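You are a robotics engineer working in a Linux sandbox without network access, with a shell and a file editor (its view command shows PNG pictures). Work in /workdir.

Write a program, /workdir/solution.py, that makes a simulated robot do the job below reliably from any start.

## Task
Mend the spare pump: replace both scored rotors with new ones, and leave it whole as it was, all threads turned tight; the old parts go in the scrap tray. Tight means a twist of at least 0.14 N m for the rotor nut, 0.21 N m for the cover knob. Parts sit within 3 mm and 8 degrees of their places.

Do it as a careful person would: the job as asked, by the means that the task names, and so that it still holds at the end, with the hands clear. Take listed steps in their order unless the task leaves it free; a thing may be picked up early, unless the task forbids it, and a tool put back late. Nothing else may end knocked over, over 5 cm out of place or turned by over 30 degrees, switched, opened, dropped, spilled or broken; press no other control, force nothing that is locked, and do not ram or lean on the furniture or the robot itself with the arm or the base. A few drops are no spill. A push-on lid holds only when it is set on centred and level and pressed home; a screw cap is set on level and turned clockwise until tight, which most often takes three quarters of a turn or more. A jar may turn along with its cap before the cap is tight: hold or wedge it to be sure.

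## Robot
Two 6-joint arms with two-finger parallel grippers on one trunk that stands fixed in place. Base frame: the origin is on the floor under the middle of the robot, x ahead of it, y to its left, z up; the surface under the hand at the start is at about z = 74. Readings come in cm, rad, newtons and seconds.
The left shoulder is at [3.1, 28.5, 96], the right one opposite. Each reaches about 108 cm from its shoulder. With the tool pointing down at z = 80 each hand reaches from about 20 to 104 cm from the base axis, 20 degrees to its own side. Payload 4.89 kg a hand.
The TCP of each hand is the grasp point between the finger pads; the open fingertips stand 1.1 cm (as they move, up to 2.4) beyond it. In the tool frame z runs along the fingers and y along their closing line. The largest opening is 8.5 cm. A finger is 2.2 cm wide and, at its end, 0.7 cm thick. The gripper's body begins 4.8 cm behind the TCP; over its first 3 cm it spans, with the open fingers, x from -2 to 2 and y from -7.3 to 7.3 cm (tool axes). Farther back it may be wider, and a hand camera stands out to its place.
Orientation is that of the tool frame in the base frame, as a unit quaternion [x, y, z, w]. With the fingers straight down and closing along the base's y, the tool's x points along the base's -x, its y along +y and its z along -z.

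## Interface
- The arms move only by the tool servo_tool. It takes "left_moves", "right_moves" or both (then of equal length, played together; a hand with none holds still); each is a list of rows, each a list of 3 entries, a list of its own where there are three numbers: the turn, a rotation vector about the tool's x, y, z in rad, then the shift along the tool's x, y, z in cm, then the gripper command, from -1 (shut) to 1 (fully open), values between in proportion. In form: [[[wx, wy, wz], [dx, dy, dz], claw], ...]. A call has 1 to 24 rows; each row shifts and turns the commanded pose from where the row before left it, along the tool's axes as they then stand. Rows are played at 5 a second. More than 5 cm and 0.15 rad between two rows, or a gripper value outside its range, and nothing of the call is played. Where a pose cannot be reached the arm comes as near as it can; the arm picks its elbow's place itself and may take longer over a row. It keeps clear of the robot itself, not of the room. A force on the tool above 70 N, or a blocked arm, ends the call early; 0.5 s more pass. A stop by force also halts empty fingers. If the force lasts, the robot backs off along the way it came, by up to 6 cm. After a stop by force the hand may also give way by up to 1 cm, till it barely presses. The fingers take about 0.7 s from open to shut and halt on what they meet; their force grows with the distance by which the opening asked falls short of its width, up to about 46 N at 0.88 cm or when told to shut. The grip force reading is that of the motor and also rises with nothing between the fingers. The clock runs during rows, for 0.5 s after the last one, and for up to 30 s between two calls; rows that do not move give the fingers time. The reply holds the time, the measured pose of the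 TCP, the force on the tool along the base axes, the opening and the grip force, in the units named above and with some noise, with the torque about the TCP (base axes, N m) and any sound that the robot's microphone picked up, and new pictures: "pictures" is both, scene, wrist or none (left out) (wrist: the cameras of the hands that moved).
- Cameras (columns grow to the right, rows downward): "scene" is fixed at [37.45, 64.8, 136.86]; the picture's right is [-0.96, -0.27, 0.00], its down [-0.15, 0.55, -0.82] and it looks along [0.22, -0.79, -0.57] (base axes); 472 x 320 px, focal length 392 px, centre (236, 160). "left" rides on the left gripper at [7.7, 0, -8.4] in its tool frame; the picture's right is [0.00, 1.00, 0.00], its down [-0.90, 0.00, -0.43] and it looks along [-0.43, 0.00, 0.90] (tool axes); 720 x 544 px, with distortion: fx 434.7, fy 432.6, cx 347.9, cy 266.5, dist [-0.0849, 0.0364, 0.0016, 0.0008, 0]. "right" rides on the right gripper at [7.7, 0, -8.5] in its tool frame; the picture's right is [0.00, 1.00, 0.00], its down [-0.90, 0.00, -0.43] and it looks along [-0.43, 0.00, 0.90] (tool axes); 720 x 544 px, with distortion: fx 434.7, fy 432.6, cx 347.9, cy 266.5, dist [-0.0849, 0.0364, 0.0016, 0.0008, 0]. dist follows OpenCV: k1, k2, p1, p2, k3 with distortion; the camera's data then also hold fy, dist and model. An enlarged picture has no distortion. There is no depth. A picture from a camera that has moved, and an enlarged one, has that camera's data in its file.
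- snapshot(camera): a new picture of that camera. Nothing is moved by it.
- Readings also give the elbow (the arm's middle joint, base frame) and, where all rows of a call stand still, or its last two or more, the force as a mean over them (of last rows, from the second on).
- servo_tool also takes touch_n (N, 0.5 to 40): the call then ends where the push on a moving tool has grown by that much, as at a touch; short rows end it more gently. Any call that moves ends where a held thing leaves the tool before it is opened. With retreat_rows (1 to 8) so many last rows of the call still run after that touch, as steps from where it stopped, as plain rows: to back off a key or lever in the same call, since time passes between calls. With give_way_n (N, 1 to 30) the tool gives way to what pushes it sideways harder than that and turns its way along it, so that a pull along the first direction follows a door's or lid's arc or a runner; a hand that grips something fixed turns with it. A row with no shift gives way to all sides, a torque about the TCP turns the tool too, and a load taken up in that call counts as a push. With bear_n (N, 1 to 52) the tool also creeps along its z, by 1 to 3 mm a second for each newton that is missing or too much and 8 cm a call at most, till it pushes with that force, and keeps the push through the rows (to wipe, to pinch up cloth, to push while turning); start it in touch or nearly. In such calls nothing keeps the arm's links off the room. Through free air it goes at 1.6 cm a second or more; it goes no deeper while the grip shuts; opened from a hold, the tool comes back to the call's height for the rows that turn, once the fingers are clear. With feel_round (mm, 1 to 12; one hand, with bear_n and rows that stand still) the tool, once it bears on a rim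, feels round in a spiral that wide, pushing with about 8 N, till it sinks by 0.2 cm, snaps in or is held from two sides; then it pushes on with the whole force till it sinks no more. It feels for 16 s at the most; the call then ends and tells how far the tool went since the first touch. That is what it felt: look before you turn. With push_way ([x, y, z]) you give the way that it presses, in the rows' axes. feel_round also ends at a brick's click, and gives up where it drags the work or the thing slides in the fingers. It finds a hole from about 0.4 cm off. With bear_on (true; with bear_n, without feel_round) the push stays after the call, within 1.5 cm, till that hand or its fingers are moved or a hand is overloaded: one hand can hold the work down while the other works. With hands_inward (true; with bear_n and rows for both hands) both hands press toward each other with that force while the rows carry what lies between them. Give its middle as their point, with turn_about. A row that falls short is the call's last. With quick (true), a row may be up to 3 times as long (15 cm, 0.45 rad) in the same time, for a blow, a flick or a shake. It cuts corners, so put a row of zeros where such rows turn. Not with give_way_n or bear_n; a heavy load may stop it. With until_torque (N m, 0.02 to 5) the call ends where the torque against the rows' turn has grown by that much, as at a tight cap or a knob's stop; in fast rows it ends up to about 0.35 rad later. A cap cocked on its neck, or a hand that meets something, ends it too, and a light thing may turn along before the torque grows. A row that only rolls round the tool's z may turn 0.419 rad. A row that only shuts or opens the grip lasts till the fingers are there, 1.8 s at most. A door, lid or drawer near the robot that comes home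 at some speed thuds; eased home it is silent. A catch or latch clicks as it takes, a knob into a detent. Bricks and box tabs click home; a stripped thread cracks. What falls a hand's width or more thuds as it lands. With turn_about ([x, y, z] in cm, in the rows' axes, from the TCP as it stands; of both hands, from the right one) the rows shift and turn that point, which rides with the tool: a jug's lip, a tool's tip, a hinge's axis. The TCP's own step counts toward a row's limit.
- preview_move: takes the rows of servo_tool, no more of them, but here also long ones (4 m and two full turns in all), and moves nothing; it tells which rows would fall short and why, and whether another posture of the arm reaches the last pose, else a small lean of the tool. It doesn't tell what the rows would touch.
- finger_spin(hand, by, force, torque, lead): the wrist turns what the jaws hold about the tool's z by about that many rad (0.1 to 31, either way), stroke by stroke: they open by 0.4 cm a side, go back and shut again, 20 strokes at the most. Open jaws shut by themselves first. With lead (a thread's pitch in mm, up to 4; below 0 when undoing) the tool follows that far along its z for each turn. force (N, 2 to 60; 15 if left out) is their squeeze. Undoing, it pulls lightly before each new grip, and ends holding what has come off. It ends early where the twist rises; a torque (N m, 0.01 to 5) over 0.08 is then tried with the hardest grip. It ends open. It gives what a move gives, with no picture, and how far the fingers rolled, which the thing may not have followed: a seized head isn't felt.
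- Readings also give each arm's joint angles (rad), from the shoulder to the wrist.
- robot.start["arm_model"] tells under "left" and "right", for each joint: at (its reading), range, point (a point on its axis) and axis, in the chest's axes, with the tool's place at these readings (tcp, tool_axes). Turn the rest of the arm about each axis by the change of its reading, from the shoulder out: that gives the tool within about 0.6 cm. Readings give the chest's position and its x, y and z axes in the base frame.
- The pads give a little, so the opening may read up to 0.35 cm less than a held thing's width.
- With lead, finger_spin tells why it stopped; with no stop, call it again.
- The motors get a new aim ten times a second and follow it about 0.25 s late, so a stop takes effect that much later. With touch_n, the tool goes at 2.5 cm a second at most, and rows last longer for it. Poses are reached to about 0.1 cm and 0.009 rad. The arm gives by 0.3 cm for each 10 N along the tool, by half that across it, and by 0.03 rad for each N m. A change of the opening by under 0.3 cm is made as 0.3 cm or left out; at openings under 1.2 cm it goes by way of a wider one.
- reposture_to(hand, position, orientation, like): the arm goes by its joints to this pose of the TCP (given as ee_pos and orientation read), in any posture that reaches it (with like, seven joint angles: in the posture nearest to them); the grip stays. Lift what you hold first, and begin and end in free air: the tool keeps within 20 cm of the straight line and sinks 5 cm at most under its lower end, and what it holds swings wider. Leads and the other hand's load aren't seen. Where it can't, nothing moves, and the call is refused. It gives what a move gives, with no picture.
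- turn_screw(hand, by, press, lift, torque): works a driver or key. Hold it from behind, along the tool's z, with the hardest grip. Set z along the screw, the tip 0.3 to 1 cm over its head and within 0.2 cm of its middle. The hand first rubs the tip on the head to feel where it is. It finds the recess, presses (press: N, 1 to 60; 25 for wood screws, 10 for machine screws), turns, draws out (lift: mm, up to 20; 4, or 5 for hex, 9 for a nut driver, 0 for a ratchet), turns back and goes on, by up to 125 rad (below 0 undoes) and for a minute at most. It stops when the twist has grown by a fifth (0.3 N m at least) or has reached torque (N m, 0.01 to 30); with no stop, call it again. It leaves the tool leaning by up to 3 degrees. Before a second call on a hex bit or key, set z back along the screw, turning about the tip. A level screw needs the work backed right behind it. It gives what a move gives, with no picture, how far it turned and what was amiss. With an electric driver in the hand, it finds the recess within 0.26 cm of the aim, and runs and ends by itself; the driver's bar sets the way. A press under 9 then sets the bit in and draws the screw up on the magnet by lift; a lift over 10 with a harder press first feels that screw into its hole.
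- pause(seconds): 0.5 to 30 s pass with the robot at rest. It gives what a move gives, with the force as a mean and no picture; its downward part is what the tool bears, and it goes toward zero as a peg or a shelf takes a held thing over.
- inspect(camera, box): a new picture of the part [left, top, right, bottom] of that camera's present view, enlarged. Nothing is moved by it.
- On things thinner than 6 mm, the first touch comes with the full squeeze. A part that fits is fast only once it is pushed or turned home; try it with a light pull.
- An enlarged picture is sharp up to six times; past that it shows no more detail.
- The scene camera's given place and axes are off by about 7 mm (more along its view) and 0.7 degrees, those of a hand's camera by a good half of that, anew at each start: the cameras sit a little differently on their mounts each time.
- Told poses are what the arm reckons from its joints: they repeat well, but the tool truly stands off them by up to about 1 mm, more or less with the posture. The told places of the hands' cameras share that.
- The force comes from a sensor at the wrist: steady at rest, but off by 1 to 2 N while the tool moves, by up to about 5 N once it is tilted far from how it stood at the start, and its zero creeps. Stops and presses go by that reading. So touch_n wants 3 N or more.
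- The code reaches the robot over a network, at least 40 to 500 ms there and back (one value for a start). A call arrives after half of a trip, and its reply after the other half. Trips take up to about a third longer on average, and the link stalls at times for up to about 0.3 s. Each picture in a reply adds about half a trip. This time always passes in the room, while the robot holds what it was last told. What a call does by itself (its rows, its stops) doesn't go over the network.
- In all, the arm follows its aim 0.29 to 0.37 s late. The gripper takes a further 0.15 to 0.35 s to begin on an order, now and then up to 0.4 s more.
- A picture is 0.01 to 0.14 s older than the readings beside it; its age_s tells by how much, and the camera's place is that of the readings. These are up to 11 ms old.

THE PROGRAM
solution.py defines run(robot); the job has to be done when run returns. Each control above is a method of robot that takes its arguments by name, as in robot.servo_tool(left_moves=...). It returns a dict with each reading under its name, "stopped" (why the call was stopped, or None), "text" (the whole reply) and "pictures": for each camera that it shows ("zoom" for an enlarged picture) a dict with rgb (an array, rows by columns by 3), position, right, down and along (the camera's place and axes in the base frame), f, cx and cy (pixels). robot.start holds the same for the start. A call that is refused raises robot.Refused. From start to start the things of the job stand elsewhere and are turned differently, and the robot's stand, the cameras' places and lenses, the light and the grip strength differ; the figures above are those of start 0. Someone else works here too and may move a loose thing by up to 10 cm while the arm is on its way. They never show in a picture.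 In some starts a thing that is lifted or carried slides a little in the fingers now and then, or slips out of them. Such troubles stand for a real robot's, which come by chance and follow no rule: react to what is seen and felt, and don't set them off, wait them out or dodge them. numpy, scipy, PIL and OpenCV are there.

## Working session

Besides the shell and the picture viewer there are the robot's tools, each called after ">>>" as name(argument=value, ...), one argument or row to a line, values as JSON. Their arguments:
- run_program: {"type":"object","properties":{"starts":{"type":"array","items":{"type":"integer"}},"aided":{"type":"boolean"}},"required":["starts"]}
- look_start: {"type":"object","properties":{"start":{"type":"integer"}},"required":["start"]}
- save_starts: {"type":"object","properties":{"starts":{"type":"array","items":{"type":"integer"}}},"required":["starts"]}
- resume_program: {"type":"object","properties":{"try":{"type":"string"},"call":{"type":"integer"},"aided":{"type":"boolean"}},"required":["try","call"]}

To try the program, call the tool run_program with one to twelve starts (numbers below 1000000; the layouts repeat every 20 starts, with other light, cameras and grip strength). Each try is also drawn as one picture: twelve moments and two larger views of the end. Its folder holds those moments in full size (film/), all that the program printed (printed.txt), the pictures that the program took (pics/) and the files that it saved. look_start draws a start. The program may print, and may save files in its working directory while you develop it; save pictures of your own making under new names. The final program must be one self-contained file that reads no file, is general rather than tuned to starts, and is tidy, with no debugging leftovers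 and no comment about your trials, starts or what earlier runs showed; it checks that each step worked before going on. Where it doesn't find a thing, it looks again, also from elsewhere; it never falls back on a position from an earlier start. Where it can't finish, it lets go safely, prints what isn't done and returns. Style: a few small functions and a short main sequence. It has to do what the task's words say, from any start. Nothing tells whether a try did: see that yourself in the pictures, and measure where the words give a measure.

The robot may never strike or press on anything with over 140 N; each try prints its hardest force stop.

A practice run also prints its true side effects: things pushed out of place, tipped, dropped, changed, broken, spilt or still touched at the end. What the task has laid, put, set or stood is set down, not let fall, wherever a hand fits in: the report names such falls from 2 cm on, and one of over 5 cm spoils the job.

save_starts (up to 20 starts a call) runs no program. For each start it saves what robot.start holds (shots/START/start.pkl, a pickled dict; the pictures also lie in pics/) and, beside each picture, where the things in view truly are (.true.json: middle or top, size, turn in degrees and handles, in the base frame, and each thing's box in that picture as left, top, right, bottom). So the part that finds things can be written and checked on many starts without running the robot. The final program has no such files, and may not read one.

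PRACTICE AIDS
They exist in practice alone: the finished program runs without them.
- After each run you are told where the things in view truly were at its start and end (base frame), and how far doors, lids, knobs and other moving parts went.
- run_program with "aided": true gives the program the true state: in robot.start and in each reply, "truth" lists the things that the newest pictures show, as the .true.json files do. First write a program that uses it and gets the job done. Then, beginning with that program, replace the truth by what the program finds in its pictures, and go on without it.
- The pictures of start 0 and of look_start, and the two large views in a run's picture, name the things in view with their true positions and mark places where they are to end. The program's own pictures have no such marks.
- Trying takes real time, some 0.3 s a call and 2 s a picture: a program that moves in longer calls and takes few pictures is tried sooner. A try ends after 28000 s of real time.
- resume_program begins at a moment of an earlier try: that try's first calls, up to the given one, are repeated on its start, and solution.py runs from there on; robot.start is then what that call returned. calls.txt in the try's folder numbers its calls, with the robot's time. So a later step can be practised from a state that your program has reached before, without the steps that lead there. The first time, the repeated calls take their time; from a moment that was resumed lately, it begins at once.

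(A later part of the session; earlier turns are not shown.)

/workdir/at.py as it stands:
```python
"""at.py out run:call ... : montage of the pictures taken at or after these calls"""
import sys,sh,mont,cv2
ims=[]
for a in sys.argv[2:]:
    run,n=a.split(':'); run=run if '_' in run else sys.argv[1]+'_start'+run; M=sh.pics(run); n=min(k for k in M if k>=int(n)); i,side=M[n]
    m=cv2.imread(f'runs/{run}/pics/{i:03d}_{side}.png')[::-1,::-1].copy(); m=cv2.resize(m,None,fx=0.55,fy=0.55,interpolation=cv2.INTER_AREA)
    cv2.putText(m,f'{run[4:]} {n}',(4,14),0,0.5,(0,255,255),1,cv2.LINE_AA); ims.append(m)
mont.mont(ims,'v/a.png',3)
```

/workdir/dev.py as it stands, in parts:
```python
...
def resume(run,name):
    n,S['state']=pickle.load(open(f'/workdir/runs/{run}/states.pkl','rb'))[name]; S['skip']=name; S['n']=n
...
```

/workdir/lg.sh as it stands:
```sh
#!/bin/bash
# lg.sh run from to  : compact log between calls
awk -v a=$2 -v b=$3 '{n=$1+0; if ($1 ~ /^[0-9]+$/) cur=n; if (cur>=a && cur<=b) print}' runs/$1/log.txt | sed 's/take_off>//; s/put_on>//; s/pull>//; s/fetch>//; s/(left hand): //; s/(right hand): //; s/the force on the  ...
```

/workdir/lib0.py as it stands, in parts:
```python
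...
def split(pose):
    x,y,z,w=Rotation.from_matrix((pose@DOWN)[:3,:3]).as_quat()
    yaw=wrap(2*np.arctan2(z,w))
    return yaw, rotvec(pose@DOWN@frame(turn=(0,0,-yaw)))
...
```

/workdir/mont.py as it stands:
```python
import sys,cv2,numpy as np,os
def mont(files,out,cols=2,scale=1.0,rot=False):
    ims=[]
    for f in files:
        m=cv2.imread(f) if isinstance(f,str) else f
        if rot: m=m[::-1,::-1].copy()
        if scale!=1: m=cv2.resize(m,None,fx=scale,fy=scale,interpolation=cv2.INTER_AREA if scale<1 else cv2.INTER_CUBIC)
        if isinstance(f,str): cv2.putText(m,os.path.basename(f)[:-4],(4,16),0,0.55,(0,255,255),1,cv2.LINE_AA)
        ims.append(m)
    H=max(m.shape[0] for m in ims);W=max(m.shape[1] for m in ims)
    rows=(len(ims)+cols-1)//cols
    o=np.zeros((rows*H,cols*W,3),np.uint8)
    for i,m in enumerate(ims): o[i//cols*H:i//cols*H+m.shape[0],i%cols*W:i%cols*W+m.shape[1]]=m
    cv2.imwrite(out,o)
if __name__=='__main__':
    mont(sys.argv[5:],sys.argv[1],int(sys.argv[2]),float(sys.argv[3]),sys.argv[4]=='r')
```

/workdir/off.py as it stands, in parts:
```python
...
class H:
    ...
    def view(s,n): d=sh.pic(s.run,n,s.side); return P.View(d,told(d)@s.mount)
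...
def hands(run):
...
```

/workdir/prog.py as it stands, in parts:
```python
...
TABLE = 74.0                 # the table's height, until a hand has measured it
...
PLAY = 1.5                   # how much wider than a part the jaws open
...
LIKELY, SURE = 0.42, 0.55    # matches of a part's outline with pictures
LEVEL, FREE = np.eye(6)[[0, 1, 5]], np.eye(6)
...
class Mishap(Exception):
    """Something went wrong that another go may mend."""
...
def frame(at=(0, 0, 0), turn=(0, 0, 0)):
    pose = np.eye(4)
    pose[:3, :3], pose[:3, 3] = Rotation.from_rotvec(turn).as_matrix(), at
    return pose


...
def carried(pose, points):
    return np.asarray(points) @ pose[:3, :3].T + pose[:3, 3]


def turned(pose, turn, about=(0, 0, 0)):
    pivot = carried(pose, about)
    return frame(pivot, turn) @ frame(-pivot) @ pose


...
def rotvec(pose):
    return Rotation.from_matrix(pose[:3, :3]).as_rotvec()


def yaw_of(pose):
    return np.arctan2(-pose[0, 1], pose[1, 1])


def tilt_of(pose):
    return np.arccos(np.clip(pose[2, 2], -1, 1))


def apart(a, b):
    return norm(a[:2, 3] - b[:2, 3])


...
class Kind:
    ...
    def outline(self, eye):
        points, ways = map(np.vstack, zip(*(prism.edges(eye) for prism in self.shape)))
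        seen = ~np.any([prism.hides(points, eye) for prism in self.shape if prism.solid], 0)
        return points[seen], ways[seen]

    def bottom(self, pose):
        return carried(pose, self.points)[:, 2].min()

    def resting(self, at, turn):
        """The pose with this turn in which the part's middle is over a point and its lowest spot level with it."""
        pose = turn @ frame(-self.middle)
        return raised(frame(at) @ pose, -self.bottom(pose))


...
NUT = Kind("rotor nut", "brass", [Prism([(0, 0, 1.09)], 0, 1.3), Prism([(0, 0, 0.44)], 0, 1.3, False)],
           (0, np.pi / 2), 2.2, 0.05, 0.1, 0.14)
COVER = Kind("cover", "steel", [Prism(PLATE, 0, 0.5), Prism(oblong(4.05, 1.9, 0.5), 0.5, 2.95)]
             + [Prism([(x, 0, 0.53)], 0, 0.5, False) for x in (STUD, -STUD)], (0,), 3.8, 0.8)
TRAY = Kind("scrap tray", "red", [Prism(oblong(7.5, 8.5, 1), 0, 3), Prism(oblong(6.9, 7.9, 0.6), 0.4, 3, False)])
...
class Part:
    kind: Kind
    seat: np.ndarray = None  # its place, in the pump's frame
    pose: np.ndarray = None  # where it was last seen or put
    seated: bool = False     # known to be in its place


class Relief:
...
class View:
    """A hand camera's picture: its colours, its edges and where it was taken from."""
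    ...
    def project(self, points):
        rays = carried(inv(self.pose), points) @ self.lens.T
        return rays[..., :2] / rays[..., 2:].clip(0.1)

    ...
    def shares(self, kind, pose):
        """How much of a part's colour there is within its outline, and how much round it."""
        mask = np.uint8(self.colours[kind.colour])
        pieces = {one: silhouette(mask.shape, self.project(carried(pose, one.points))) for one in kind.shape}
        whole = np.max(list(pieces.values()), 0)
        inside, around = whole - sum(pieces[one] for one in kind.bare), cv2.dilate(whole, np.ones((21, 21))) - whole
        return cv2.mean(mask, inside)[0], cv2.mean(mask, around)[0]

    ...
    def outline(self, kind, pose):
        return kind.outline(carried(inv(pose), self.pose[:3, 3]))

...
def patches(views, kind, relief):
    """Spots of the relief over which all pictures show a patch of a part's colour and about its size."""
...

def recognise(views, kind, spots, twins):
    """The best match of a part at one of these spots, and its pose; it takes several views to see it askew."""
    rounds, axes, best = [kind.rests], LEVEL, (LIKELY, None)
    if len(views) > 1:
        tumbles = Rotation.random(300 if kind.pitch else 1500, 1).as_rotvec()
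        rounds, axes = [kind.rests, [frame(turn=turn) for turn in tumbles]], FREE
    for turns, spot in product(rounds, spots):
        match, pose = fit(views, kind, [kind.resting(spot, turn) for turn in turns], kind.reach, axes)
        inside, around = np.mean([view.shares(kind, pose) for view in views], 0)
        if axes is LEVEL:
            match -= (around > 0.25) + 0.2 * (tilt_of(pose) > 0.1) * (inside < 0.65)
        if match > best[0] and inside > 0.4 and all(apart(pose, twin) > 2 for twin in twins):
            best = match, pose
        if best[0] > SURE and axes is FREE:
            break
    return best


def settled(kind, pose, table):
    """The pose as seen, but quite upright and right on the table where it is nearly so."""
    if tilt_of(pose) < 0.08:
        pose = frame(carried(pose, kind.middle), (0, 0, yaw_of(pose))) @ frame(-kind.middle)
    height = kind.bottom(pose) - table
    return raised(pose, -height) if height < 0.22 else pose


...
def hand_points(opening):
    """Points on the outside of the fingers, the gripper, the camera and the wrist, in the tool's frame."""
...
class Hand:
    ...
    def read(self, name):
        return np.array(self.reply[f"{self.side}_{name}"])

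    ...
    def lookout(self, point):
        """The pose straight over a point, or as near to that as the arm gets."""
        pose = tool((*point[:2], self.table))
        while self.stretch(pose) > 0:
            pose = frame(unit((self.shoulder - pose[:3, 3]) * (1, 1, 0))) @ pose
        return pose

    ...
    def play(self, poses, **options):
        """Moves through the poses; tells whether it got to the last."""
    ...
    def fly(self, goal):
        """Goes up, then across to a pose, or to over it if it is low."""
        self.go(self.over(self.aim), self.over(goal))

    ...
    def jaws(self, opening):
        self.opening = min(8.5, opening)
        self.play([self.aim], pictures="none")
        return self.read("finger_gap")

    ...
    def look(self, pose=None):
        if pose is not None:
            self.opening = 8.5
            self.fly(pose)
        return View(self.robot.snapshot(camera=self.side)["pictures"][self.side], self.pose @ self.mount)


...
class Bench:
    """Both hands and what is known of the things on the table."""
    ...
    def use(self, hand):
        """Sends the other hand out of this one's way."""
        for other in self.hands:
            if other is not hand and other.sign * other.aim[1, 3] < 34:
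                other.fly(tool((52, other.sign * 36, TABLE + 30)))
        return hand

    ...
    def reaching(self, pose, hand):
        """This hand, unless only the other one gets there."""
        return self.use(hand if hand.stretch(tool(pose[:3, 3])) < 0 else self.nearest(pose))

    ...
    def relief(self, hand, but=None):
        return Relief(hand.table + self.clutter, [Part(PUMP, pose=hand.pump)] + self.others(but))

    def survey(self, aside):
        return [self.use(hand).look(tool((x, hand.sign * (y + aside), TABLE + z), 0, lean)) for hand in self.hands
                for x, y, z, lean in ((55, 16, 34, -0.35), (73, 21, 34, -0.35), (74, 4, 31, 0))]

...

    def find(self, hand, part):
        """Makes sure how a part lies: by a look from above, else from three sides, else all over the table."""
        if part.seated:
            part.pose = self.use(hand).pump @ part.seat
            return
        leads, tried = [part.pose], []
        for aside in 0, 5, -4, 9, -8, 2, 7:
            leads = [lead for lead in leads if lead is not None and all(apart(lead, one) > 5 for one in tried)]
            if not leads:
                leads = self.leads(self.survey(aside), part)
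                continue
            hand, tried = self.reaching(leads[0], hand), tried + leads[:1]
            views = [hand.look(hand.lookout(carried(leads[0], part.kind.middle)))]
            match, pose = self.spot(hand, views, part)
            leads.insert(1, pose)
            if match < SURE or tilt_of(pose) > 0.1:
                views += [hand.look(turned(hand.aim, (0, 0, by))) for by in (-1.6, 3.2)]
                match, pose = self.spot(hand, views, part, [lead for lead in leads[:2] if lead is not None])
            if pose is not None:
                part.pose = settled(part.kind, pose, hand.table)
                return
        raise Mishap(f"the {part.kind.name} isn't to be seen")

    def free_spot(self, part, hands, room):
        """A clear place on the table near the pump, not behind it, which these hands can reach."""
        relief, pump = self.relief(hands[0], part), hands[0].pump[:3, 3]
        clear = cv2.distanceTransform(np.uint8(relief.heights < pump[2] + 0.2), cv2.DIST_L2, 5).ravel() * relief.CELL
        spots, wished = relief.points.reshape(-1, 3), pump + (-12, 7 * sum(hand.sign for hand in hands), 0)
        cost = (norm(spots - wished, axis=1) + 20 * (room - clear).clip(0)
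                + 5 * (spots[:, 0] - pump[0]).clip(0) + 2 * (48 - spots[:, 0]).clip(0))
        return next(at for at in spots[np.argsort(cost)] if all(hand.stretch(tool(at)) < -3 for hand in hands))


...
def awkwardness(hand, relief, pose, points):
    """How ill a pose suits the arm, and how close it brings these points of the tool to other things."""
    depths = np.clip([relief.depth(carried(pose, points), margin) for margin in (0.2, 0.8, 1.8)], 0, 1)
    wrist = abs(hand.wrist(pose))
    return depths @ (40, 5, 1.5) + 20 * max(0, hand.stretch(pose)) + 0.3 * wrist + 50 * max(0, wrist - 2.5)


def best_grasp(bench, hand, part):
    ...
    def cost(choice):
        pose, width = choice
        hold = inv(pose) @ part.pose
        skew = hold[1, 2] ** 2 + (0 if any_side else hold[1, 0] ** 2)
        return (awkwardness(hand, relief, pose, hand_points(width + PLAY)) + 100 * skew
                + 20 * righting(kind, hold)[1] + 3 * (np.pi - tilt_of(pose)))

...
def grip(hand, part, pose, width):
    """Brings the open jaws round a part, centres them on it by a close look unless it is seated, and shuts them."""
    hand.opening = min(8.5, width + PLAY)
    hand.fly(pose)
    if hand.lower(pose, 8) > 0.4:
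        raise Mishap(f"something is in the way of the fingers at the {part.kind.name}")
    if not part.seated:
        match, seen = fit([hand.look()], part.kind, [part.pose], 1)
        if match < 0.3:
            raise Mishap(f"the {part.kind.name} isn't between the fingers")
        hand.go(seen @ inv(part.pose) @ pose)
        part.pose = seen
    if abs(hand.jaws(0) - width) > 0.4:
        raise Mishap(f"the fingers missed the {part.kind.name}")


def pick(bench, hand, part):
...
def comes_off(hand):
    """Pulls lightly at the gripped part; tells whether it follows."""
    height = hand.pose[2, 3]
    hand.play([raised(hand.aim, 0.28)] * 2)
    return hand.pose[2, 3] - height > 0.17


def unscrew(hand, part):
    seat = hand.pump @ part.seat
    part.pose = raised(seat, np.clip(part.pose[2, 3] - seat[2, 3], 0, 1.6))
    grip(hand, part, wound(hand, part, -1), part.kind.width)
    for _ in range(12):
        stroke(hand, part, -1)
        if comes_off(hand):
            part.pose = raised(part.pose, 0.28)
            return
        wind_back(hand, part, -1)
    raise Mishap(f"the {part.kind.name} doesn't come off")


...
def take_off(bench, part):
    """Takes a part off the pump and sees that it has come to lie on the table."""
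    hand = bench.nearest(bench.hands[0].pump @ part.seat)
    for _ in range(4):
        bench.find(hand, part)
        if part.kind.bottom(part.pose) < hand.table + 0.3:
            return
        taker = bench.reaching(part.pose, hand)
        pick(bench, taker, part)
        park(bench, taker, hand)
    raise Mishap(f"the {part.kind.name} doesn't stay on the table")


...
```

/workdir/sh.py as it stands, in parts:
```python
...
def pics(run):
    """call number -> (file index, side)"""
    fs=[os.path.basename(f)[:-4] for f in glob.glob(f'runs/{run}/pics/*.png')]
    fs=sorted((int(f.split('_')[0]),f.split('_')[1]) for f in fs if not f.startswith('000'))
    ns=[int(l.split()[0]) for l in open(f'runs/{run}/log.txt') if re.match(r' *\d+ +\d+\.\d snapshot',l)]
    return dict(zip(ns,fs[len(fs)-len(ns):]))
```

```bash
cd /workdir && cp prog.py prog_v4.py && python - <<'EOF'
s=open('prog.py').read()
def rep(a,b):
    global s
    assert s.count(a)==1,(s.count(a),a)
    s=s.replace(a,b)
rep('''    seated: bool = False     # known to be in its place
''','''    seated: bool = False     # known to be in its place
    misses: tuple = ()       # grasps that have failed since it was last held
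''')
rep('''def recognise(views, kind, spots, twins):
    """The best match of a part at one of these spots, and its pose; it takes several views to see it askew."""
    rounds, axes, best = [kind.rests], LEVEL, (LIKELY, None)
    if len(views) > 1:
        tumbles = Rotation.random(300 if kind.pitch else 1500, 1).as_rotvec()
        rounds, axes = [kind.rests, [frame(turn=turn) for turn in tumbles]], FREE
    for turns, spot in product(rounds, spots):
        match, pose = fit(views, kind, [kind.resting(spot, turn) for turn in turns], kind.reach, axes)
        inside, around = np.mean([view.shares(kind, pose) for view in views], 0)
        if axes is LEVEL:
            match -= (around > 0.25) + 0.2 * (tilt_of(pose) > 0.1) * (inside < 0.65)
        if match > best[0] and inside > 0.4 and all(apart(pose, twin) > 2 for twin in twins):
''','''def tumbles(kind):
    """Turns in which a part may lie against other things."""
    turns = (frame(turn=turn) for turn in Rotation.random(4000, 1).as_rotvec())
    return [turn for turn in turns if len(kind.tilts) > 1 or tilt_of(turn) < 1.3][:300 if kind.pitch else 1500]


def recognise(views, kind, spots, twins):
    """The best match of a part at one of these spots, and its pose; it takes several views to see it askew."""
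    rounds, axes = ([kind.rests, tumbles(kind)], FREE) if len(views) > 1 else ([kind.rests], LEVEL)
    best = LIKELY, None
    for turns, spot in product(rounds, spots):
        match, pose = fit(views, kind, [kind.resting(spot, turn) for turn in turns], kind.reach, axes)
        inside, around = np.mean([view.shares(kind, pose) for view in views], 0)
        if axes is FREE:
            match -= 0.2 * max(0, around - 0.25) + (kind.bottom(pose) < TABLE - 0.7)
        else:
            match -= (around > 0.25) + 0.2 * (tilt_of(pose) > 0.1) * (inside < 0.65)
        if match > best[0] and inside > 0.4 and all(apart(pose, twin) > 2 for twin in twins):
''')
rep('''    quarter = (1.1, half + 0.7, tip), (0, half + 0.7, tip), (1.1, half, tip), (1.1, half + 1.3, -0.5), \\
        (1.5, half / 2 + 3.7, -3), (2, half / 4 + 6, -5), (2, 3, -4.8), (4, 3, -10), (4.5, 2, -17), (5, 2, -24)
    points = [(i * x, j * y, z) for x, y, z in quarter for i in (-1, 1) for j in (-1, 1)]
    return np.array(points + [(x, y, z) for x, z in ((5.5, -6.5), (9.5, -7.5)) for y in (-2.2, 0, 2.2)])
''','''    corners = np.array([(1.1, half, tip), (1.1, half + 0.7, tip), (1.1, half + 1.3, -0.5), (1.5, half / 2 + 3.7, -3),
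                        (2, half / 4 + 6, -5), (2, 3, -4.8), (4, 3, -10), (4.5, 2, -17), (5, 2, -24)])
    flank = np.r_[corners, (corners[1:] + corners[:-1]) / 2]
    camera = [(x, y, z) for x, z in ((5.5, -6.5), (9.5, -7.5)) for y in (-2.2, 0, 2.2)]
    return np.vstack([flank * (i, j, 1) for i in (-1, 0, 1) for j in (-1, 1)] + camera)
''')
a=s.index('    def find(self, hand, part):'); b=s.index('    def free_spot(')
s=s[:a]+'''    def examine(self, hand, part, leads):
        """Looks at the first lead from above, and from three sides if that leaves doubt; adds what it sees to them."""
        views = [hand.look(hand.lookout(carried(leads[0], part.kind.middle)))]
        match, pose = self.spot(hand, views, part)
        if match > SURE and tilt_of(pose) < 0.1 and not part.misses:
            return match, pose
        hints = leads[:1] + ([] if pose is None else [pose])
        leads[:1] = hints
        return self.spot(hand, views + [hand.look(turned(hand.aim, (0, 0, by))) for by in (-1.6, 3.2)], part, hints)

    def find(self, hand, part):
        """Makes sure how a part lies; if it isn't plainly where it was, looks all over the table for the best match."""
        if part.seated:
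            part.pose = self.use(hand).pump @ part.seat
            return
        tried, best = [], (LIKELY, None)
        for aside in ([] if part.pose is None else [None]) + [0, 5, -4]:
            leads = [part.pose] if aside is None else self.leads(self.survey(aside), part)
            while leads and best[0] <= SURE:
                if all(apart(leads[0], one) > 5 for one in tried):
                    hand, tried = self.reaching(leads[0], hand), tried + leads[:1]
                    best = max(best, self.examine(hand, part, leads), key=lambda one: one[0])
                leads.pop(0)
            if best[0] > (SURE if aside is None else LIKELY):
                part.pose = settled(part.kind, best[1], hand.table)
                return
        raise Mishap(f"the {part.kind.name} isn't to be seen")

'''+s[b:]
rep('''        return (awkwardness(hand, relief, pose, hand_points(width + PLAY)) + 100 * skew
''','''        again = sum(apart(pose, miss) < 3 and norm(rotvec(pose @ inv(miss))) < 0.2 for miss in part.misses)
        return (awkwardness(hand, relief, pose, hand_points(width + PLAY)) + 100 * skew + 30 * again
''')
rep('''    hand.opening = min(8.5, width + PLAY)
    hand.fly(pose)
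''','''    hand.opening, part.misses = min(8.5, width + PLAY), part.misses + (pose,)
    hand.fly(pose)
''')
rep('''        raise Mishap(f"the fingers missed the {part.kind.name}")
''','''        raise Mishap(f"the fingers missed the {part.kind.name}")
    part.misses = ()
''')
rep('''        if part.kind.bottom(part.pose) < hand.table + 0.3:
''','''        if part.kind.bottom(part.pose) < hand.table + 0.3 and (part.kind.pitch or tilt_of(part.pose) < 0.1):
''')
open('prog.py','w').write(s)
EOF
cat > rp.py <<'EOF'
"""Offline replay of a logged run's finds."""
import prog as P, numpy as np, pickle, sh, time, types
np.set_printoptions(precision=2,suppress=True,linewidth=200)
def ps(p): return None if p is None else f"{p[:3,3]} y{np.degrees(P.yaw_of(p)):.1f} t{np.degrees(P.tilt_of(p)):.1f}"
class R: pass
def load(run,call):
    F,T=pickle.load(open(f'runs/{run}/finds.pkl','rb')); n,pi,hi,st=max((f for f in F if f[0]<call),key=lambda f:f[0])
    r=R(); r.start=pickle.load(open('shots/0/start.pkl','rb')); b=P.Bench(r)
    for h,d in zip(b.hands,st['hands']): h.__dict__.update(d); h.part=None
    for p,d in zip(b.parts,st['parts']): p.__dict__.update(d)
    S=pickle.load(open(f'runs/{run}/states.pkl','rb')); b.clutter=np.float32(list(S.values())[-1][1]['other']['clutter'])
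    return b,b.parts[pi],T
def views(run,calls):
    M=sh.pics(run); PO=pickle.load(open(f'runs/{run}/poses.pkl','rb'))
    return [P.View(sh.pic(run,*M[c]),PO[c][0]@PO[c][1]) for c in calls],M[calls[0]][1]
def three(run,last):
    M=sorted(sh.pics(run)); i=M.index(last); calls=M[i-2:i+1]
    b,part,T=load(run,calls[0]); vs,side=views(run,calls); h=b.hands[side=='right']
    name={'cover':'pump cover'}.get(part.kind.name,part.kind.name)
    tr=[(t['centre'],t['tilt']) for t in T.get(last,[]) if t['name']==name]
    return b,h,part,vs,tr
EOF
cat > t37.py <<'EOF'
from rp import *
import sys
f0=P.fit
def fit(vs,k,*a):
    r=f0(vs,k,*a)
    if len(vs)>1 and r[0]>0.42: print(f'    {len(a[0])} {r[0]:.2f}',np.mean([v.shares(k,r[1]) for v in vs],0),ps(r[1]),f'b{k.bottom(r[1]):.1f}',flush=True)
    return r
P.fit=fit
for a in sys.argv[1:]:
    s,n=a.split(':'); run=s if '_' in s else '021_start'+s
    b,h,part,vs,tr=three(run,int(n)); t=time.time()
    m,p=b.spot(h,vs[:1],part); hints=[part.pose]+([] if p is None else [p])
    m3,p3=b.spot(h,vs,part,hints)
    print(a,part.kind.name,f'single {m:.2f}',ps(p),f'| three {m3:.2f}',ps(p3),'mid',None if p3 is None else P.carried(p3,part.kind.middle),'truth',tr,f'{time.time()-t:.0f}s',flush=True)
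EOF
grep -n "snapshot" runs/021_start0/log.txt | awk '{print $1,$2}' | awk -F'[: ]+' '$2>438 && $2<475' | tr '\n' ' '; python t37.py 12:140 16:140 3:135 10:136
```

```text
628:444 1078.9 631:446 1082.1 633:448 1085.7 641:450 1119.9 643:452 1122.6 645:454 1125.0 648:457 1131.1 650:459 1133.7 652:461 1136.1 663:464 1144.1 665:466 1146.8 667:468 1149.2 670:471 1155.3 672:473 1157.9     1455 0.60 [0.93 0.15] [ 60.58 -12.13  75.82] y-98.9 t24.8 b74.0
12:140 cover single 0.42 None | three 0.60 [ 60.58 -12.13  75.82] y-98.9 t24.8 mid [ 61.19 -12.23  77.16] truth [([61.2, -12.2, 77.2], 26)] 27s
    24 0.72 [0.93 0.12] [56.25  3.93 74.32] y69.8 t4.5 b73.9
16:140 cover single 0.42 None | three 0.72 [56.25  3.93 74.32] y69.8 t4.5 mid [56.14  3.94 75.79] truth [([56.1, 4.0, 75.8], 3)] 8s
    24 0.59 [0.89 0.38] [76.56  0.54 81.68] y89.2 t0.5 b81.6
3:135 cover single 0.42 None | three 0.56 [76.56  0.54 81.68] y89.2 t0.5 mid [76.56  0.55 83.16] truth [([76.5, 0.5, 83.3], 0)] 4s
    24 0.69 [0.97 0.11] [ 72.45 -14.73  74.31] y115.8 t3.9 b74.0
10:136 cover single 0.42 None | three 0.69 [ 72.45 -14.73  74.31] y115.8 t3.9 mid [ 72.37 -14.79  75.78] truth [([72.3, -14.8, 75.8], 4)] 7s
```

```bash
cd /workdir && (python t37.py 0:448 0:538 14:336 3:406 > o1.txt 2>&1 &) ; python t37.py 1:297 10:314 19:257; cat o1.txt; python at.py 021 0:444 0:446 0:448
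```

```text
    96 0.42 [0.62 0.55] [70.38 -2.01 80.71] y-5.2 t97.9 b78.7
    1500 0.44 [0.81 0.64] [ 79.09 -10.33  81.72] y61.9 t121.8 b77.8
    1500 0.57 [0.95 0.65] [93.09 -3.05 73.4 ] y176.5 t58.1 b72.0
    1500 0.57 [0.95 0.65] [93.03 -3.   73.48] y177.1 t58.4 b72.1
    1500 0.57 [0.96 0.65] [93.11 -3.   73.38] y176.8 t58.7 b72.0
1:297 new rotor single 0.42 None | three 0.42 None mid None truth [([58.8, 11.4, 75.8], 0), ([88.4, 26.8, 75.8], 0)] 277s
    96 0.54 [0.95 0.83] [81.51 -2.2  79.23] y90.7 t0.6 b79.2
    96 0.54 [0.95 0.83] [81.51 -2.2  79.23] y90.7 t0.6 b79.2
    96 0.54 [0.95 0.83] [81.52 -2.19 79.21] y90.5 t0.9 b79.2
    96 0.54 [0.95 0.83] [81.51 -2.2  79.22] y90.8 t0.7 b79.2
    96 0.43 [0.6  0.54] [87.66 -5.85 80.92] y-179.8 t99.2 b78.9
    1500 0.54 [0.95 0.83] [81.51 -2.2  79.23] y90.8 t0.6 b79.2
    1500 0.54 [0.95 0.82] [81.52 -2.18 79.22] y90.5 t1.0 b79.2
    1500 0.54 [0.95 0.83] [81.51 -2.19 79.22] y90.6 t0.7 b79.2
    1500 0.54 [0.95 0.83] [81.51 -2.2  79.23] y90.7 t0.6 b79.2
    1500 0.43 [0.89 0.71] [ 84.   -10.26  81.86] y58.7 t121.9 b78.0
10:314 new rotor single 0.51 [ 96.8  -20.7   78.47] y-128.3 t90.0 | three 0.43 [81.51 -2.2  79.23] y90.8 t0.6 mid [81.5  -2.22 81.03] truth [] 194s
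    96 0.68 [0.72 0.02] [ 76.72 -29.91  74.14] y15.1 t0.3 b74.1
    96 0.54 [0.68 0.  ] [ 68.29 -18.49  75.21] y71.9 t88.0 b73.7
    1500 0.68 [0.72 0.02] [ 76.72 -29.9   74.15] y14.9 t0.3 b74.1
    1500 0.53 [0.55 0.06] [ 69.03 -16.21  75.34] y71.8 t92.6 b73.6
19:257 scored rotor single 0.42 None | three 0.54 [ 68.29 -18.49  75.21] y71.9 t88.0 mid [ 68.85 -16.78  75.27] truth [] 105s
    1455 0.43 [0.95 0.59] [84.12 -1.08 75.87] y-56.2 t64.3 b71.5
    1455 0.42 [0.94 0.6 ] [83.83 -2.85 76.67] y-43.3 t64.0 b72.1
0:448 cover single 0.42 None | three 0.42 None mid None truth [([71.7, 9.4, 80.9], 61)] 81s
    24 0.42 [0.71 0.42] [71.49  0.52 81.36] y90.0 t1.6 b81.2
    1455 0.44 [0.95 0.59] [84.15 -1.1  75.75] y-65.1 t64.4 b71.6
    1455 0.44 [0.95 0.59] [84.06 -1.4  76.  ] y-59.3 t64.3 b71.7
0:538 cover single 0.42 None | three 0.42 None mid None truth [([71.7, 9.4, 80.9], 61)] 81s
    96 0.55 [0.92 0.9 ] [81.52  2.7  79.43] y92.1 t0.1 b79.4
    96 0.55 [0.92 0.9 ] [81.52  2.7  79.44] y92.3 t0.1 b79.4
    96 0.55 [0.92 0.9 ] [81.52  2.71 79.44] y92.4 t0.0 b79.4
    96 0.55 [0.92 0.9 ] [81.53  2.7  79.44] y92.1 t0.3 b79.4
    96 0.55 [0.92 0.9 ] [81.53  2.71 79.44] y92.3 t0.2 b79.4
    96 0.55 [0.92 0.9 ] [81.53  2.71 79.44] y92.2 t0.2 b79.4
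    96 0.55 [0.92 0.9 ] [81.53  2.7  79.44] y92.2 t0.2 b79.4
    1500 0.44 [0.67 0.56] [75.42 -0.93 81.61] y18.4 t100.2 b78.3
    1500 0.55 [0.92 0.9 ] [81.52  2.71 79.44] y92.3 t0.1 b79.4
    1500 0.55 [0.92 0.9 ] [81.53  2.7  79.44] y92.3 t0.2 b79.4
    1500 0.55 [0.92 0.9 ] [81.52  2.71 79.44] y92.3 t0.1 b79.4
    1500 0.55 [0.92 0.9 ] [81.51  2.72 79.45] y-87.9 t0.2 b79.4
    1500 0.55 [0.92 0.9 ] [81.53  2.7  79.44] y92.3 t0.3 b79.4
14:336 new rotor single 0.51 [72.4  -8.69 74.05] y44.1 t0.0 | three 0.42 None mid None truth [([72.3, -8.7, 75.8], 0), ([81.5, 2.7, 81.1], 0)] 219s
    96 0.56 [0.88 0.55] [74.34 -3.15 81.93] y4.5 t0.3 b81.9
    96 0.56 [0.88 0.55] [74.33 -3.14 81.93] y4.7 t0.5 b81.9
    96 0.55 [0.93 0.88] [76.54  2.72 79.42] y89.6 t0.6 b79.4
    96 0.54 [0.93 0.89] [76.55  2.73 79.41] y89.8 t0.4 b79.4
    96 0.42 [0.54 0.48] [82.74 -1.34 81.2 ] y179.2 t99.8 b79.2
    96 0.56 [0.88 0.55] [74.33 -3.14 81.93] y4.6 t0.5 b81.9
    96 0.56 [0.88 0.55] [74.33 -3.14 81.93] y4.6 t0.4 b81.9
    96 0.55 [0.93 0.89] [76.55  2.72 79.42] y89.9 t0.4 b79.4
    96 0.54 [0.93 0.88] [76.52  2.73 79.42] y90.0 t1.0 b79.4
    96 0.54 [0.93 0.89] [76.54  2.72 79.42] y89.7 t0.5 b79.4
    1500 0.56 [0.88 0.55] [74.34 -3.15 81.94] y-175.8 t0.1 b81.9
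    1500 0.55 [0.93 0.89] [76.55  2.72 79.41] y89.8 t0.4 b79.4
    1500 0.56 [0.88 0.55] [74.34 -3.15 81.94] y-175.8 t0.2 b81.9
    1500 0.56 [0.88 0.55] [74.34 -3.15 81.94] y-175.8 t0.3 b81.9
    1500 0.54 [0.93 0.88] [76.54  2.74 79.41] y-89.6 t0.7 b79.4
    1500 0.55 [0.93 0.89] [76.54  2.73 79.42] y89.8 t0.5 b79.4
```

View /workdir/v/a.png

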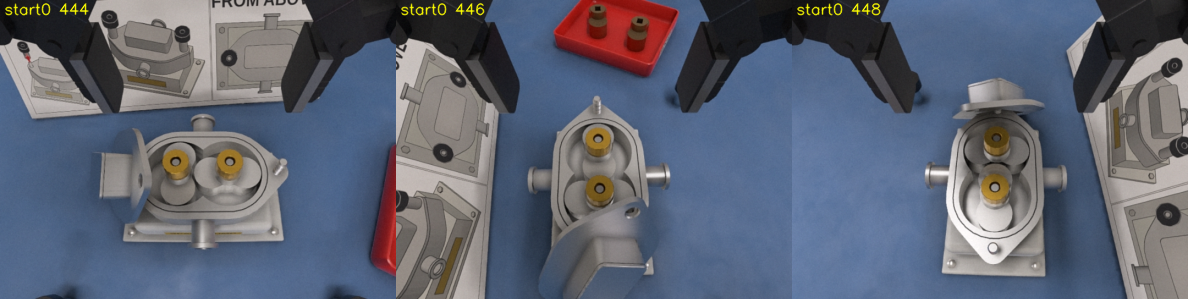

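```bash
cd /workdir && sed -i 's/match -= 0.2 \* max(0, around - 0.25)/match -= 0.15 * max(0, around - 0.25)/' prog.py && grep -h ">jaws " runs/01[79]_*/log.txt runs/02*/log.txt | sed 's/.* w-\?[0-9.]* //' | sort | uniq -c | sort -rn | head; echo; grep -h " x[0-9]* \[" runs/01[79]_*/log.txt runs/02*/log.txt | grep -v "jaws" | awk '{n=split($4,a,">"); s=$0; sub(/.* w-?[0-9]\.[0-9]* /,"",s); gsub(/[0-9.]+/,"#",s); print a[n], substr(s,1,150)}' | sort | uniq -c | sort -rn | head -30
```

```text
    796   

   5334 go   
   1182 carry   
    671 comes_off   
    604 stroke   
    397 stroke {'until_torque': #}  
    358 lower {'touch_n': #}  
    259 tighten   
     85 lower {'touch_n': #} # (left hand): the force on the tool changed by as much as was asked; the commanded pose now l 
     74 lower {'touch_n': #} # (right hand): the force on the tool changed by as much as was asked; the commanded pose now l 
     74 lower {'touch_n': #} # (right hand): the force on the tool changed by as much as was asked; the commanded pose now  
     50 lower {'touch_n': #} # (left hand): the force on the tool changed by as much as was asked; the commanded pose now li 
     31 stroke {'until_torque': #} # (right hand): the torque grew by the amount asked; the commanded pose is now the measured on 
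     30 stroke {'until_torque': #} # (left hand): the torque grew by the amount asked; the commanded pose is now the measured one 
      7 go   ['right hand out of reach, approached as far as the arm can: row # (row #: joint # at its end (# is at the shoulder); short by # cm and # rad)']
      5 stroke {'until_torque': #} # (right hand): the torque grew by the amount asked; the commanded pose is now the measured one 
      4 put_on {'bear_n': #, 'feel_round': #} # (left hand): it sank and bears again, or is held from two sides; the commanded pose is now th ['the left tool went si
      4 go  # (right hand): the held thing left the tool; the commanded pose is now the measured one 
      3 go  # (left hand): the held thing left the tool; the commanded pose is now the measured one 
      2 worst       calres rms # worst # x [-#  # -#] [-#  #  #]
      2 worst       calres rms # worst # x [ #  # -#] [-#  # -#]
      2 carry  # (right hand): the held thing left the tool; the commanded pose is now the measured one 
      2 carry  # (left hand): the held thing left the tool; the commanded pose is now the measured one 
      1 worst       calres rms # worst # x [-# -# -#] [-# -#  #]
      1 worst       calres rms # worst # x [-# -# -#] [-#  #  -#]
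      1 worst       calres rms # worst # x [-# -# -#] [ #  # -#]
      1 worst       calres rms # worst # x [-# -# -#] [ #   # -#]
      1 worst       calres rms # worst # x [-# -# -#  ] [ -#  # -#]
      1 worst       calres rms # worst # x [-# -#  #] [-# -# -# ]
      1 worst       calres rms # worst # x [-# -#  #] [-# # -#]
      1 worst       calres rms # worst # x [-# -#  #] [-#  # -#]
```

```bash
cd /workdir && ./lg.sh 021_start19 455 486 230 | grep -v " fit" | cut -c1-200 | tail -34
```

```text
456 1036.5 r draw_back>let_go>jaws x1 [ 78.31 -11.74 87.97] y179.1 t0.1 e[-0.01 -0.02 -0.03] F[ 0.6 0.5 -0.4] Tz-0.02 g1.48 w-2.90 
457 1038.0 r draw_back>let_go>go x4 [ 78.31 -11.75 93.37] y179.1 t0.1 e[-0.01 -0.03 -0.03] F[ 0.4 0.4 -0.8] Tz-0.02 g1.48 w-2.90 
458 1041.9 r look>fly>go x12 [ 78.31 -11.74 93.39] y-0.1 t0.3 e[ 0.03 -0. -0. ] F[ 0.4 0.6 -0.3] Tz0.0 g8.52 w0.23 
459 1041.9 snapshot {'camera': 'right'} find>look
 found rotor nut [ 78.36 -13.99 73.89] y-2.6 t0.0 | d[-0.04 -0.09 -0.06] dy0 T180
460 1045.0 r grip>fly>go x6 [ 78.34 -13.98 93.39] y29.9 t0.2 e[-0.02 0.01 -0. ] F[ 0. 1. -0.2] Tz-0.01 g3.76 w-0.33 
461 1046.5 r grip>lower>go x4 [ 78.37 -13.97 81.47] y29.9 t0.2 e[ 0.01 0.02 -0.05] F[ 0.1 0.6 -0.1] Tz-0.02 g3.76 w-0.33 
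462 1049.4 r pick>grip>lower x11 [ 78.37 -13.96 76.48] y29.9 t0.2 e[ 0.01 0.03 -0.05] F[0.2 0.5 0.1] Tz0.0 g3.76 w-0.33 {'touch_n': 8} 
463 1049.4 snapshot {'camera': 'right'} pick>grip>look
464 1050.8 r pick>grip>go x2 [ 78.37 -13.96 76.49] y30.4 t0.2 e[-0.01 -0.01 -0.04] F[0.3 0.6 0.2] Tz0.0 g3.76 w-0.33 
465 1052.3 r pick>grip>jaws x1 [ 78.37 -13.96 76.49] y30.4 t0.2 e[-0.01 -0.01 -0.03] F[0.2 0.4 0.2] Tz0.01 g2.2 w-0.33 
466 1053.6 r carry>go x3 [ 78.39 -13.98 78. ] y30.4 t0.2 e[ 0.01 -0.03 -0. ] F[ 0.3 0.7 -0.9] Tz-0.02 g2.2 w-0.33 
467 1055.5 r carry x5 [ 78.4 -13.96 77.97] y114.2 t0.4 e[ 0.02 -0. -0.03] F[ 0.3 0.3 -0.6] Tz-0.02 g2.2 w-1.80 
468 1057.0 r carry>go x4 [ 78.36 -13.92 81. ] y114.2 t0.4 e[-0.02 0.04 -0. ] F[ 0.2 0.9 -0.9] Tz-0.02 g2.2 w-1.80 
469 1058.4 r carry x3 [ 78.34 -13.92 80.96] y177.3 t0.1 e[-0.04 0.03 -0.04] F[ 0.2 0.8 -0.8] Tz0.0 g2.2 w-2.90 
470 1059.7 r carry>go x3 [ 78.38 -13.95 83.03] y177.6 t0.4 e[0. 0. 0.03] F[ 0.5 0.5 -0.8] Tz-0.01 g2.2 w-2.90 
471 1060.6 r carry x1 [ 78.8 -12.2 82.98] y178.6 t0.3 e[-0.02 0.02 -0.02] F[ 0.3 0.3 -0.6] Tz-0.02 g2.2 w-2.90 
472 1062.2 r carry>go x4 [ 78.85 -12.23 85.96] y178.5 t0.3 e[ 0.03 -0.01 -0.04] F[ 0.4 0.7 -1. ] Tz-0.01 g2.2 w-2.90 
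473 1063.1 r carry x1 [ 79.29 -10.48 86.02] y179.5 t0.2 e[0.01 0. 0.02] F[ 0.5 0.1 -0.3] Tz0.01 g2.2 w-2.90 
474 1064.4 r carry>go x3 [ 79.28 -10.47 88.04] y179.5 t0.4 e[-0. 0.01 0.04] F[ 0.6 0.7 -0.7] Tz0.0 g2.2 w-2.90 
475 1066.1 r carry x5 [81.56 -1.8 88.01] y-175.0 t0.4 e[0.04 0. 0.01] F[ 0.4 0.3 -0.5] Tz-0.02 g2.2 w-2.90 
476 1067.2 r carry>go x2 [81.57 -1.81 88.03] y-174.8 t0.1 e[ 0.05 -0.01 0.03] F[ 0.3 0.2 -0.5] Tz-0.01 g2.2 w-2.90 
477 1070.6 r lower x13 [81.56 -1.82 85.58] y-174.8 t0.1 e[ 0.04 -0.02 0.04] F[ 0.4 0.4 -0.4] Tz0.0 g2.2 w-2.90 {'touch_n': 4} 
478 1074.5 r screw_on>stroke x16 [81.5 -1.79 85.46] y-147.0 t0.3 e[-0.02 0.01 0.01] F[ 0.5 1. -0.4] Tz0.0 g2.2 w2.90 {'until_torque': 0.1} 
479 1075.6 r screw_on>comes_off x2 [81.5 -1.78 85.75] y-147.0 t0.3 e[-0.02 0.02 0.02] F[ 0.2 0.6 -0.8] Tz-0.03 g2.2 w2.90 
## [479 1076s] Mishap: the rotor nut's thread didn't catch.
480 1077.0 r set_down>carry>go x3 [81.5 -1.78 88.02] y-146.9 t0.3 e[-0.01 0.02 0.02] F[ 0.3 0.4 -0.8] Tz-0.02 g2.2 w2.90 
481 1078.1 r park>set_down>carry x2 [78.04 -3.06 87.97] y-138.5 t0.3 e[-0.02 -0.01 -0.03] F[ 0.5 0.6 -0.9] Tz0.0 g2.2 w2.75 
DROP
483 1082.6 r set_down>carry>go x7 [78.02 -3.05 86.99] y-138.5 t0.2 e[-0.04 -0. -0.01] F[ 0.4 0.7 -0.1] Tz0.0 g0.0 w2.75 
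## [483 1083s] Mishap: the rotor nut slipped out of the fingers.
484 1083.9 r draw_back>let_go>jaws x1 [78.02 -3.05 86.98] y-138.5 t0.2 e[-0.04 -0. -0.02] F[0.4 0.8 0. ] Tz0.0 g1.48 w2.75 
485 1085.7 r draw_back>let_go>go x5 [78.03 -3.06 93.39] y-138.5 t0.2 e[-0.03 -0.01 -0. ] F[ 0.1 0.6 -0.5] Tz-0.01 g1.48 w2.75 
486 1089.4 r look>fly>go x10 [78.02 -3.07 93.38] y-0.1 t0.2 e[ 0.02 -0.01 -0.01] F[ 0.6 0.8 -0.6] Tz-0.01 g8.48 w0.33 
```

```bash
cd /workdir && ./lg.sh 021_start19 486 530 230 | grep -v " fit" | grep -v carry | cut -c1-170 | head -24; cat runs/018_start102/printed.txt; grep -n "" runs/018_start102/calls.txt | sed -n 1,3p | cut -c1-300
```

```text
486 1089.4 r look>fly>go x10 [78.02 -3.07 93.38] y-0.1 t0.2 e[ 0.02 -0.01 -0.01] F[ 0.6 0.8 -0.6] Tz-0.01 g8.48 w0.33 
487 1089.4 snapshot {'camera': 'right'} find>look
488 1092.1 r look>fly>go x8 [78.02 -3.07 93.38] y-91.9 t0.2 e[ 0.01 -0.01 -0.01] F[ 0.4 0.7 -0.4] Tz-0.01 g8.48 w1.93 
489 1092.1 snapshot {'camera': 'right'} find>look
490 1095.4 r look>fly>go x12 [78.02 -3.07 93.39] y91.7 t0.3 e[ 0.01 -0.01 -0. ] F[ 0.1 0.7 -0.1] Tz0.01 g8.48 w-1.27 
491 1095.4 snapshot {'camera': 'right'} find>look
492 1106.5 r use>fly>go x16 [ 51.93 -36.03 103.9 ] y-0.0 t0.3 e[-0.07 -0.03 -0.1 ] F[ 0.3 0.8 -0.3] Tz-0.01 g8.48 w-0.16 
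493 1109.2 l look>fly>go x6 [ 55.03 21.01 108.01] y-0.1 t20.1 e[0.03 0.01 0.01] F[ 0.4 -0.2 -1. ] Tz0.01 g8.52 w0.12 
494 1109.2 snapshot {'camera': 'left'} find>survey>look
495 1111.5 l look>fly>go x7 [ 73.02 26.01 107.97] y0.0 t20.2 e[ 0.02 0.01 -0.04] F[ 0.1 0.7 -1.2] Tz0.06 g8.52 w0.03 
496 1111.5 snapshot {'camera': 'left'} find>survey>look
497 1113.6 l look>fly>go x6 [ 74.03 8.98 105.03] y-0.1 t0.3 e[ 0.03 -0.02 0.03] F[ 0.6 0.5 -1.3] Tz0.03 g8.52 w0.27 
498 1113.6 snapshot {'camera': 'left'} find>survey>look
499 1116.5 l use>fly>go x10 [ 52.01 36.03 104. ] y0.0 t0.3 e[ 0.01 0.03 -0. ] F[ 0.1 -0.3 -0.7] Tz0.01 g8.52 w-0.17 
500 1118.4 r look>fly>go x6 [ 54.97 -21.03 107.98] y0.1 t20.0 e[-0.03 -0.03 -0.02] F[-0.1 -0.2 0. ] Tz-0.01 g8.48 w0.12 
501 1118.4 snapshot {'camera': 'right'} find>survey>look
502 1120.7 r look>fly>go x7 [ 72.96 -26.06 107.95] y0.1 t20.0 e[-0.04 -0.06 -0.05] F[0. 0.3 0.1] Tz0.01 g8.48 w0.03 
503 1120.7 snapshot {'camera': 'right'} find>survey>look
504 1122.9 r look>fly>go x6 [ 74.01 -8.91 105.02] y0.0 t0.3 e[0.01 0.09 0.02] F[ 0.3 0.2 -0.7] Tz0.01 g8.48 w0.27 
505 1122.9 snapshot {'camera': 'right'} find>survey>look
506 1126.3 r look>fly>go x7 [59.32 -3.32 93.39] y-0.0 t0.1 e[-0.02 0.01 -0. ] F[ 0.5 0.8 -0.4] Tz-0.01 g8.48 w0.42 
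507 1126.3 snapshot {'camera': 'right'} find>look
 found rotor nut [59.46 -3.29 73.89] y1.8 t0.0 | d[-0.04 0.01 -0.06] dy0 T0
508 1129.5 r grip>fly>go x6 [59.44 -3.32 93.39] y29.9 t0.1 e[-0.03 -0.03 -0. ] F[ 0.3 0.5 -0.1] Tz0.0 g3.72 w-0.10 
Mishap: the new rotor slipped out of the fingers.
Mishap: the rotor nut isn't between the fingers.
Mishap: the rotor nut slipped out of the fingers.
Mishap: the rotor nut's thread didn't catch.
Mishap: the rotor nut's thread didn't catch.
Mishap: the rotor nut slipped out of the fingers.
1:1 1.9 s servo_tool
2:2 3.8 s servo_tool
3:3 4.0 s snapshot
```

```bash
cd /workdir && cat > t38.py <<'EOF'
from rp import *
import mont,cv2
ims=[]
for run,n,at in (('021_start19',463,(78.36,-13.99,75)),('021_start19',459,(78.36,-13.99,75)),('021_start19',511,(59.46,-3.29,75)),('021_start19',507,(59.46,-3.29,75))):
    (v,),side=views(run,[n]); d=sh.pic(run,*sh.pics(run)[n]); rgb=cv2.undistort(d['rgb'],v.lens,np.array(d['dist']))
    u,w=np.int32(v.project(np.array(at))); r=70 if n in(463,511) else 30
    ims.append(cv2.resize(rgb[w-r:w+r,u-r:u+r,::-1][::-1,::-1],(280,280),interpolation=cv2.INTER_CUBIC))
mont.mont(ims,'v/a.png',4)
EOF
python t38.py; python - <<'EOF'
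import pickle
F,T=pickle.load(open('/workdir/runs/021_start19/finds.pkl','rb'))
for n in (463,511): print([t for t in T[n] if 'nut' in t['name']])
EOF
```

```text
[{'name': 'rotor nut', 'centre': [81.5, 2.7, 83.6], 'size': [2.2, 2.2, 1.3], 'yaw': -23.0, 'tilt': 0, 'foot_top_z': [82.9, 84.2]}, {'name': 'rotor nut', 'centre': [78.4, -13.9, 74.6], 'size': [2.2, 2.2, 1.3], 'yaw': 162.0, 'tilt': 180, 'foot_top_z': [74.0, 75.3]}]
[{'name': 'rotor nut', 'centre': [81.5, 2.7, 83.6], 'size': [2.2, 2.2, 1.3], 'yaw': -23.0, 'tilt': 0, 'foot_top_z': [82.9, 84.2]}, {'name': 'rotor nut', 'centre': [59.5, -3.3, 74.6], 'size': [2.2, 2.2, 1.3], 'yaw': -168.0, 'tilt': 0, 'foot_top_z': [74.0, 75.3]}]
```

View /workdir/v/a.png

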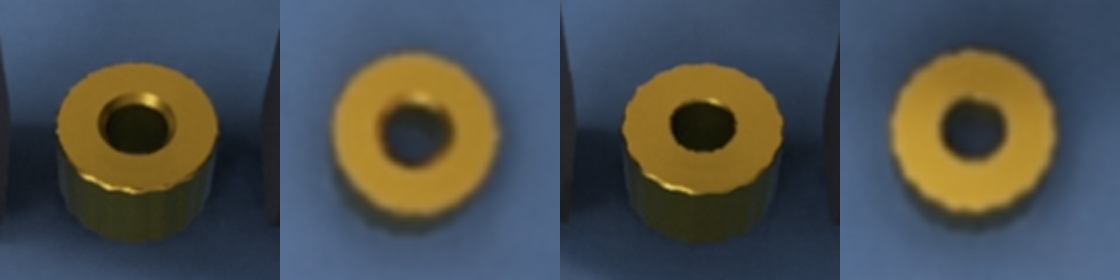

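```bash
cd /workdir && python - <<'EOF'
s=open('prog.py').read()
def rep(a,b):
    global s
    assert s.count(a)==1,(s.count(a),a)
    s=s.replace(a,b)
rep('''           (0, np.pi / 2), 2.2, 0.05, 0.1, 0.14)
''','''           (0, np.pi / 2), 2.2, 0.05, 0.1, 0.14)
UPENDED = frame((0, 0, NUT.top), (0, np.pi, 0))   # a nut looks much the same that way up, but its thread won't catch
''')
rep('''def settled(kind, pose, table):
    """The pose as seen, but quite upright and right on the table where it is nearly so."""
    if tilt_of(pose) < 0.08:
''','''def settled(part, pose, table):
    """The pose as seen, but quite upright and right on the table where it is nearly so."""
    kind = part.kind
    if kind is NUT and pose[:3, 2] @ part.pose[:3, 2] < 0:
        pose = pose @ UPENDED
    if tilt_of(pose) < 0.08:
''')
rep("settled(part.kind, best[1], hand.table)","settled(part, best[1], hand.table)")
rep('''    if comes_off(hand):
        raise Mishap(f"the {part.kind.name}'s thread didn't catch")
''','''    if comes_off(hand):
        if part.kind is NUT:
            hand.hold = hand.hold @ UPENDED
        raise Mishap(f"the {part.kind.name}'s thread didn't catch")
''')
rep('''        self.play([self.aim], pictures="none")
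''','''        self.play([self.aim])
''')
open('prog.py','w').write(s)
EOF
cat > t39.py <<'EOF'
from rp import *
b,h,part,vs,tr=three('021_start0',448); print(tr)
k=part.kind
for sel in ([0,1,2],[0,2]):
  for z in (74,78.3):
    t=time.time(); V=[vs[i] for i in sel]
    m,p=P.fit(V,k,[k.resting((71,8,z),turn) for turn in P.tumbles(k)],k.reach,P.FREE)
    print(sel,z,f'{m:.2f}',np.mean([v.shares(k,p) for v in V],0),ps(p),P.carried(p,k.middle),[round(v.match(p,v.outline(k,p)),2) for v in vs],f'{time.time()-t:.0f}s')
print([np.round(s,1).tolist() for s in P.patches(vs,k,b.relief(h,part))])
EOF
python t39.py; sed -n 455,458p runs/021_start19/calls.txt; grep -n "=====" runs/021_start19/log.txt | tail -6
```

```text
[([71.7, 9.4, 80.9], 61)]
[0, 1, 2] 74 0.34 [0.71 0.54] [71.1   0.57 80.74] y-85.7 t17.5 [70.73  0.8  82.14] [np.float64(0.3), np.float64(0.32), np.float64(0.4)] 7s
[0, 1, 2] 78.3 0.34 [0.7  0.55] [71.11  0.66 80.72] y94.3 t17.3 [70.75  0.92 82.13] [np.float64(0.3), np.float64(0.31), np.float64(0.4)] 7s
[0, 2] 74 0.34 [0.6  0.82] [71.39  1.88 79.4 ] y-79.0 t30.4 [70.78  2.31 80.68] [np.float64(0.3), np.float64(0.22), np.float64(0.38)] 5s
[0, 2] 78.3 0.32 [0.65 0.66] [72.21  1.14 80.34] y80.0 t23.2 [72.44  1.67 81.69] [np.float64(0.34), np.float64(0.23), np.float64(0.31)] 5s
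[[87.0, -2.0, 77.8], [87.2, 3.4, 78.8]]
455 1035.2 s servo_tool
456 1036.5 s servo_tool
457 1038.0 s servo_tool
458 1041.9 s servo_tool
567:===== put_on 5 rotor nut after call 384
631:===== put_on 6 rotor nut after call 438
780:===== put_on 7 cover after call 544
805:===== put_on 8 cover knob after call 564
878:===== put_on 9 cover knob after call 628
1118:===== hands_clear  after call 808
```

```bash
cd /workdir && cat > solution.py <<'EOF'
import sys; sys.path.insert(0,'/workdir')
import dev
def run(robot):
    if robot.start['time_s'] > 5:
        dev.resume('021_start19','put_on 6'); dev.S['n']=457; dev.S['stop']='put_on 7'
        st=dev.S['state']
        st['parts'][6]['pose']=dev.P.frame((78.3,-11.7,85))
        for h in st['hands']:
            s=h['side']; h['aim']=dev.P.frame(robot.start[s+'_ee_pos'],dev.P.Rotation.from_quat(robot.start[s+'_orientation']).as_rotvec()); h['doubt']=dev.P.Hand.SCATTER
    dev.run(robot)
EOF
```

```text
(no output)
```

>>> resume_program(
  try="021_start19",
  call=457,
  aided=true,
)

```text
start 19: the program ran to its end; ended at 1308 s after 147 calls; force stops 0; side effects: none; picture: runs/022_start19/film.png
truly, at the start (base frame, cm): new rotor middle [73.1, 21.5, 75.8], turned -46.0 degrees; new rotor middle [68.2, 6.5, 75.8], turned 4.0 degrees; pump cover middle [81.5, 0.5, 83.3], turned -90.0 degrees; cover knob middle [81.5, 7.3, 84.5], turned -90.0 degrees; cover knob middle [81.5, -6.3, 84.5], turned -90.0 degrees; scrap tray top [72.9, -28.9, 74.4], turned -103.0 degrees; scrap tray middle [72.9, -28.9, 75.5], turned -103.0 degrees
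truly, at the end (base frame, cm): 
[479 1075s] rotor nut's thread didn't catch. [494 1106s] Mishap: something is in the way of the fingers at the rotor nut. [550 1209s] rotor nut isn't to be seen. [604 1308s] rotor nut isn't to be seen. [604 1308s] EXC in put_on 6 SystemExit() cpu 47 mem 210
```

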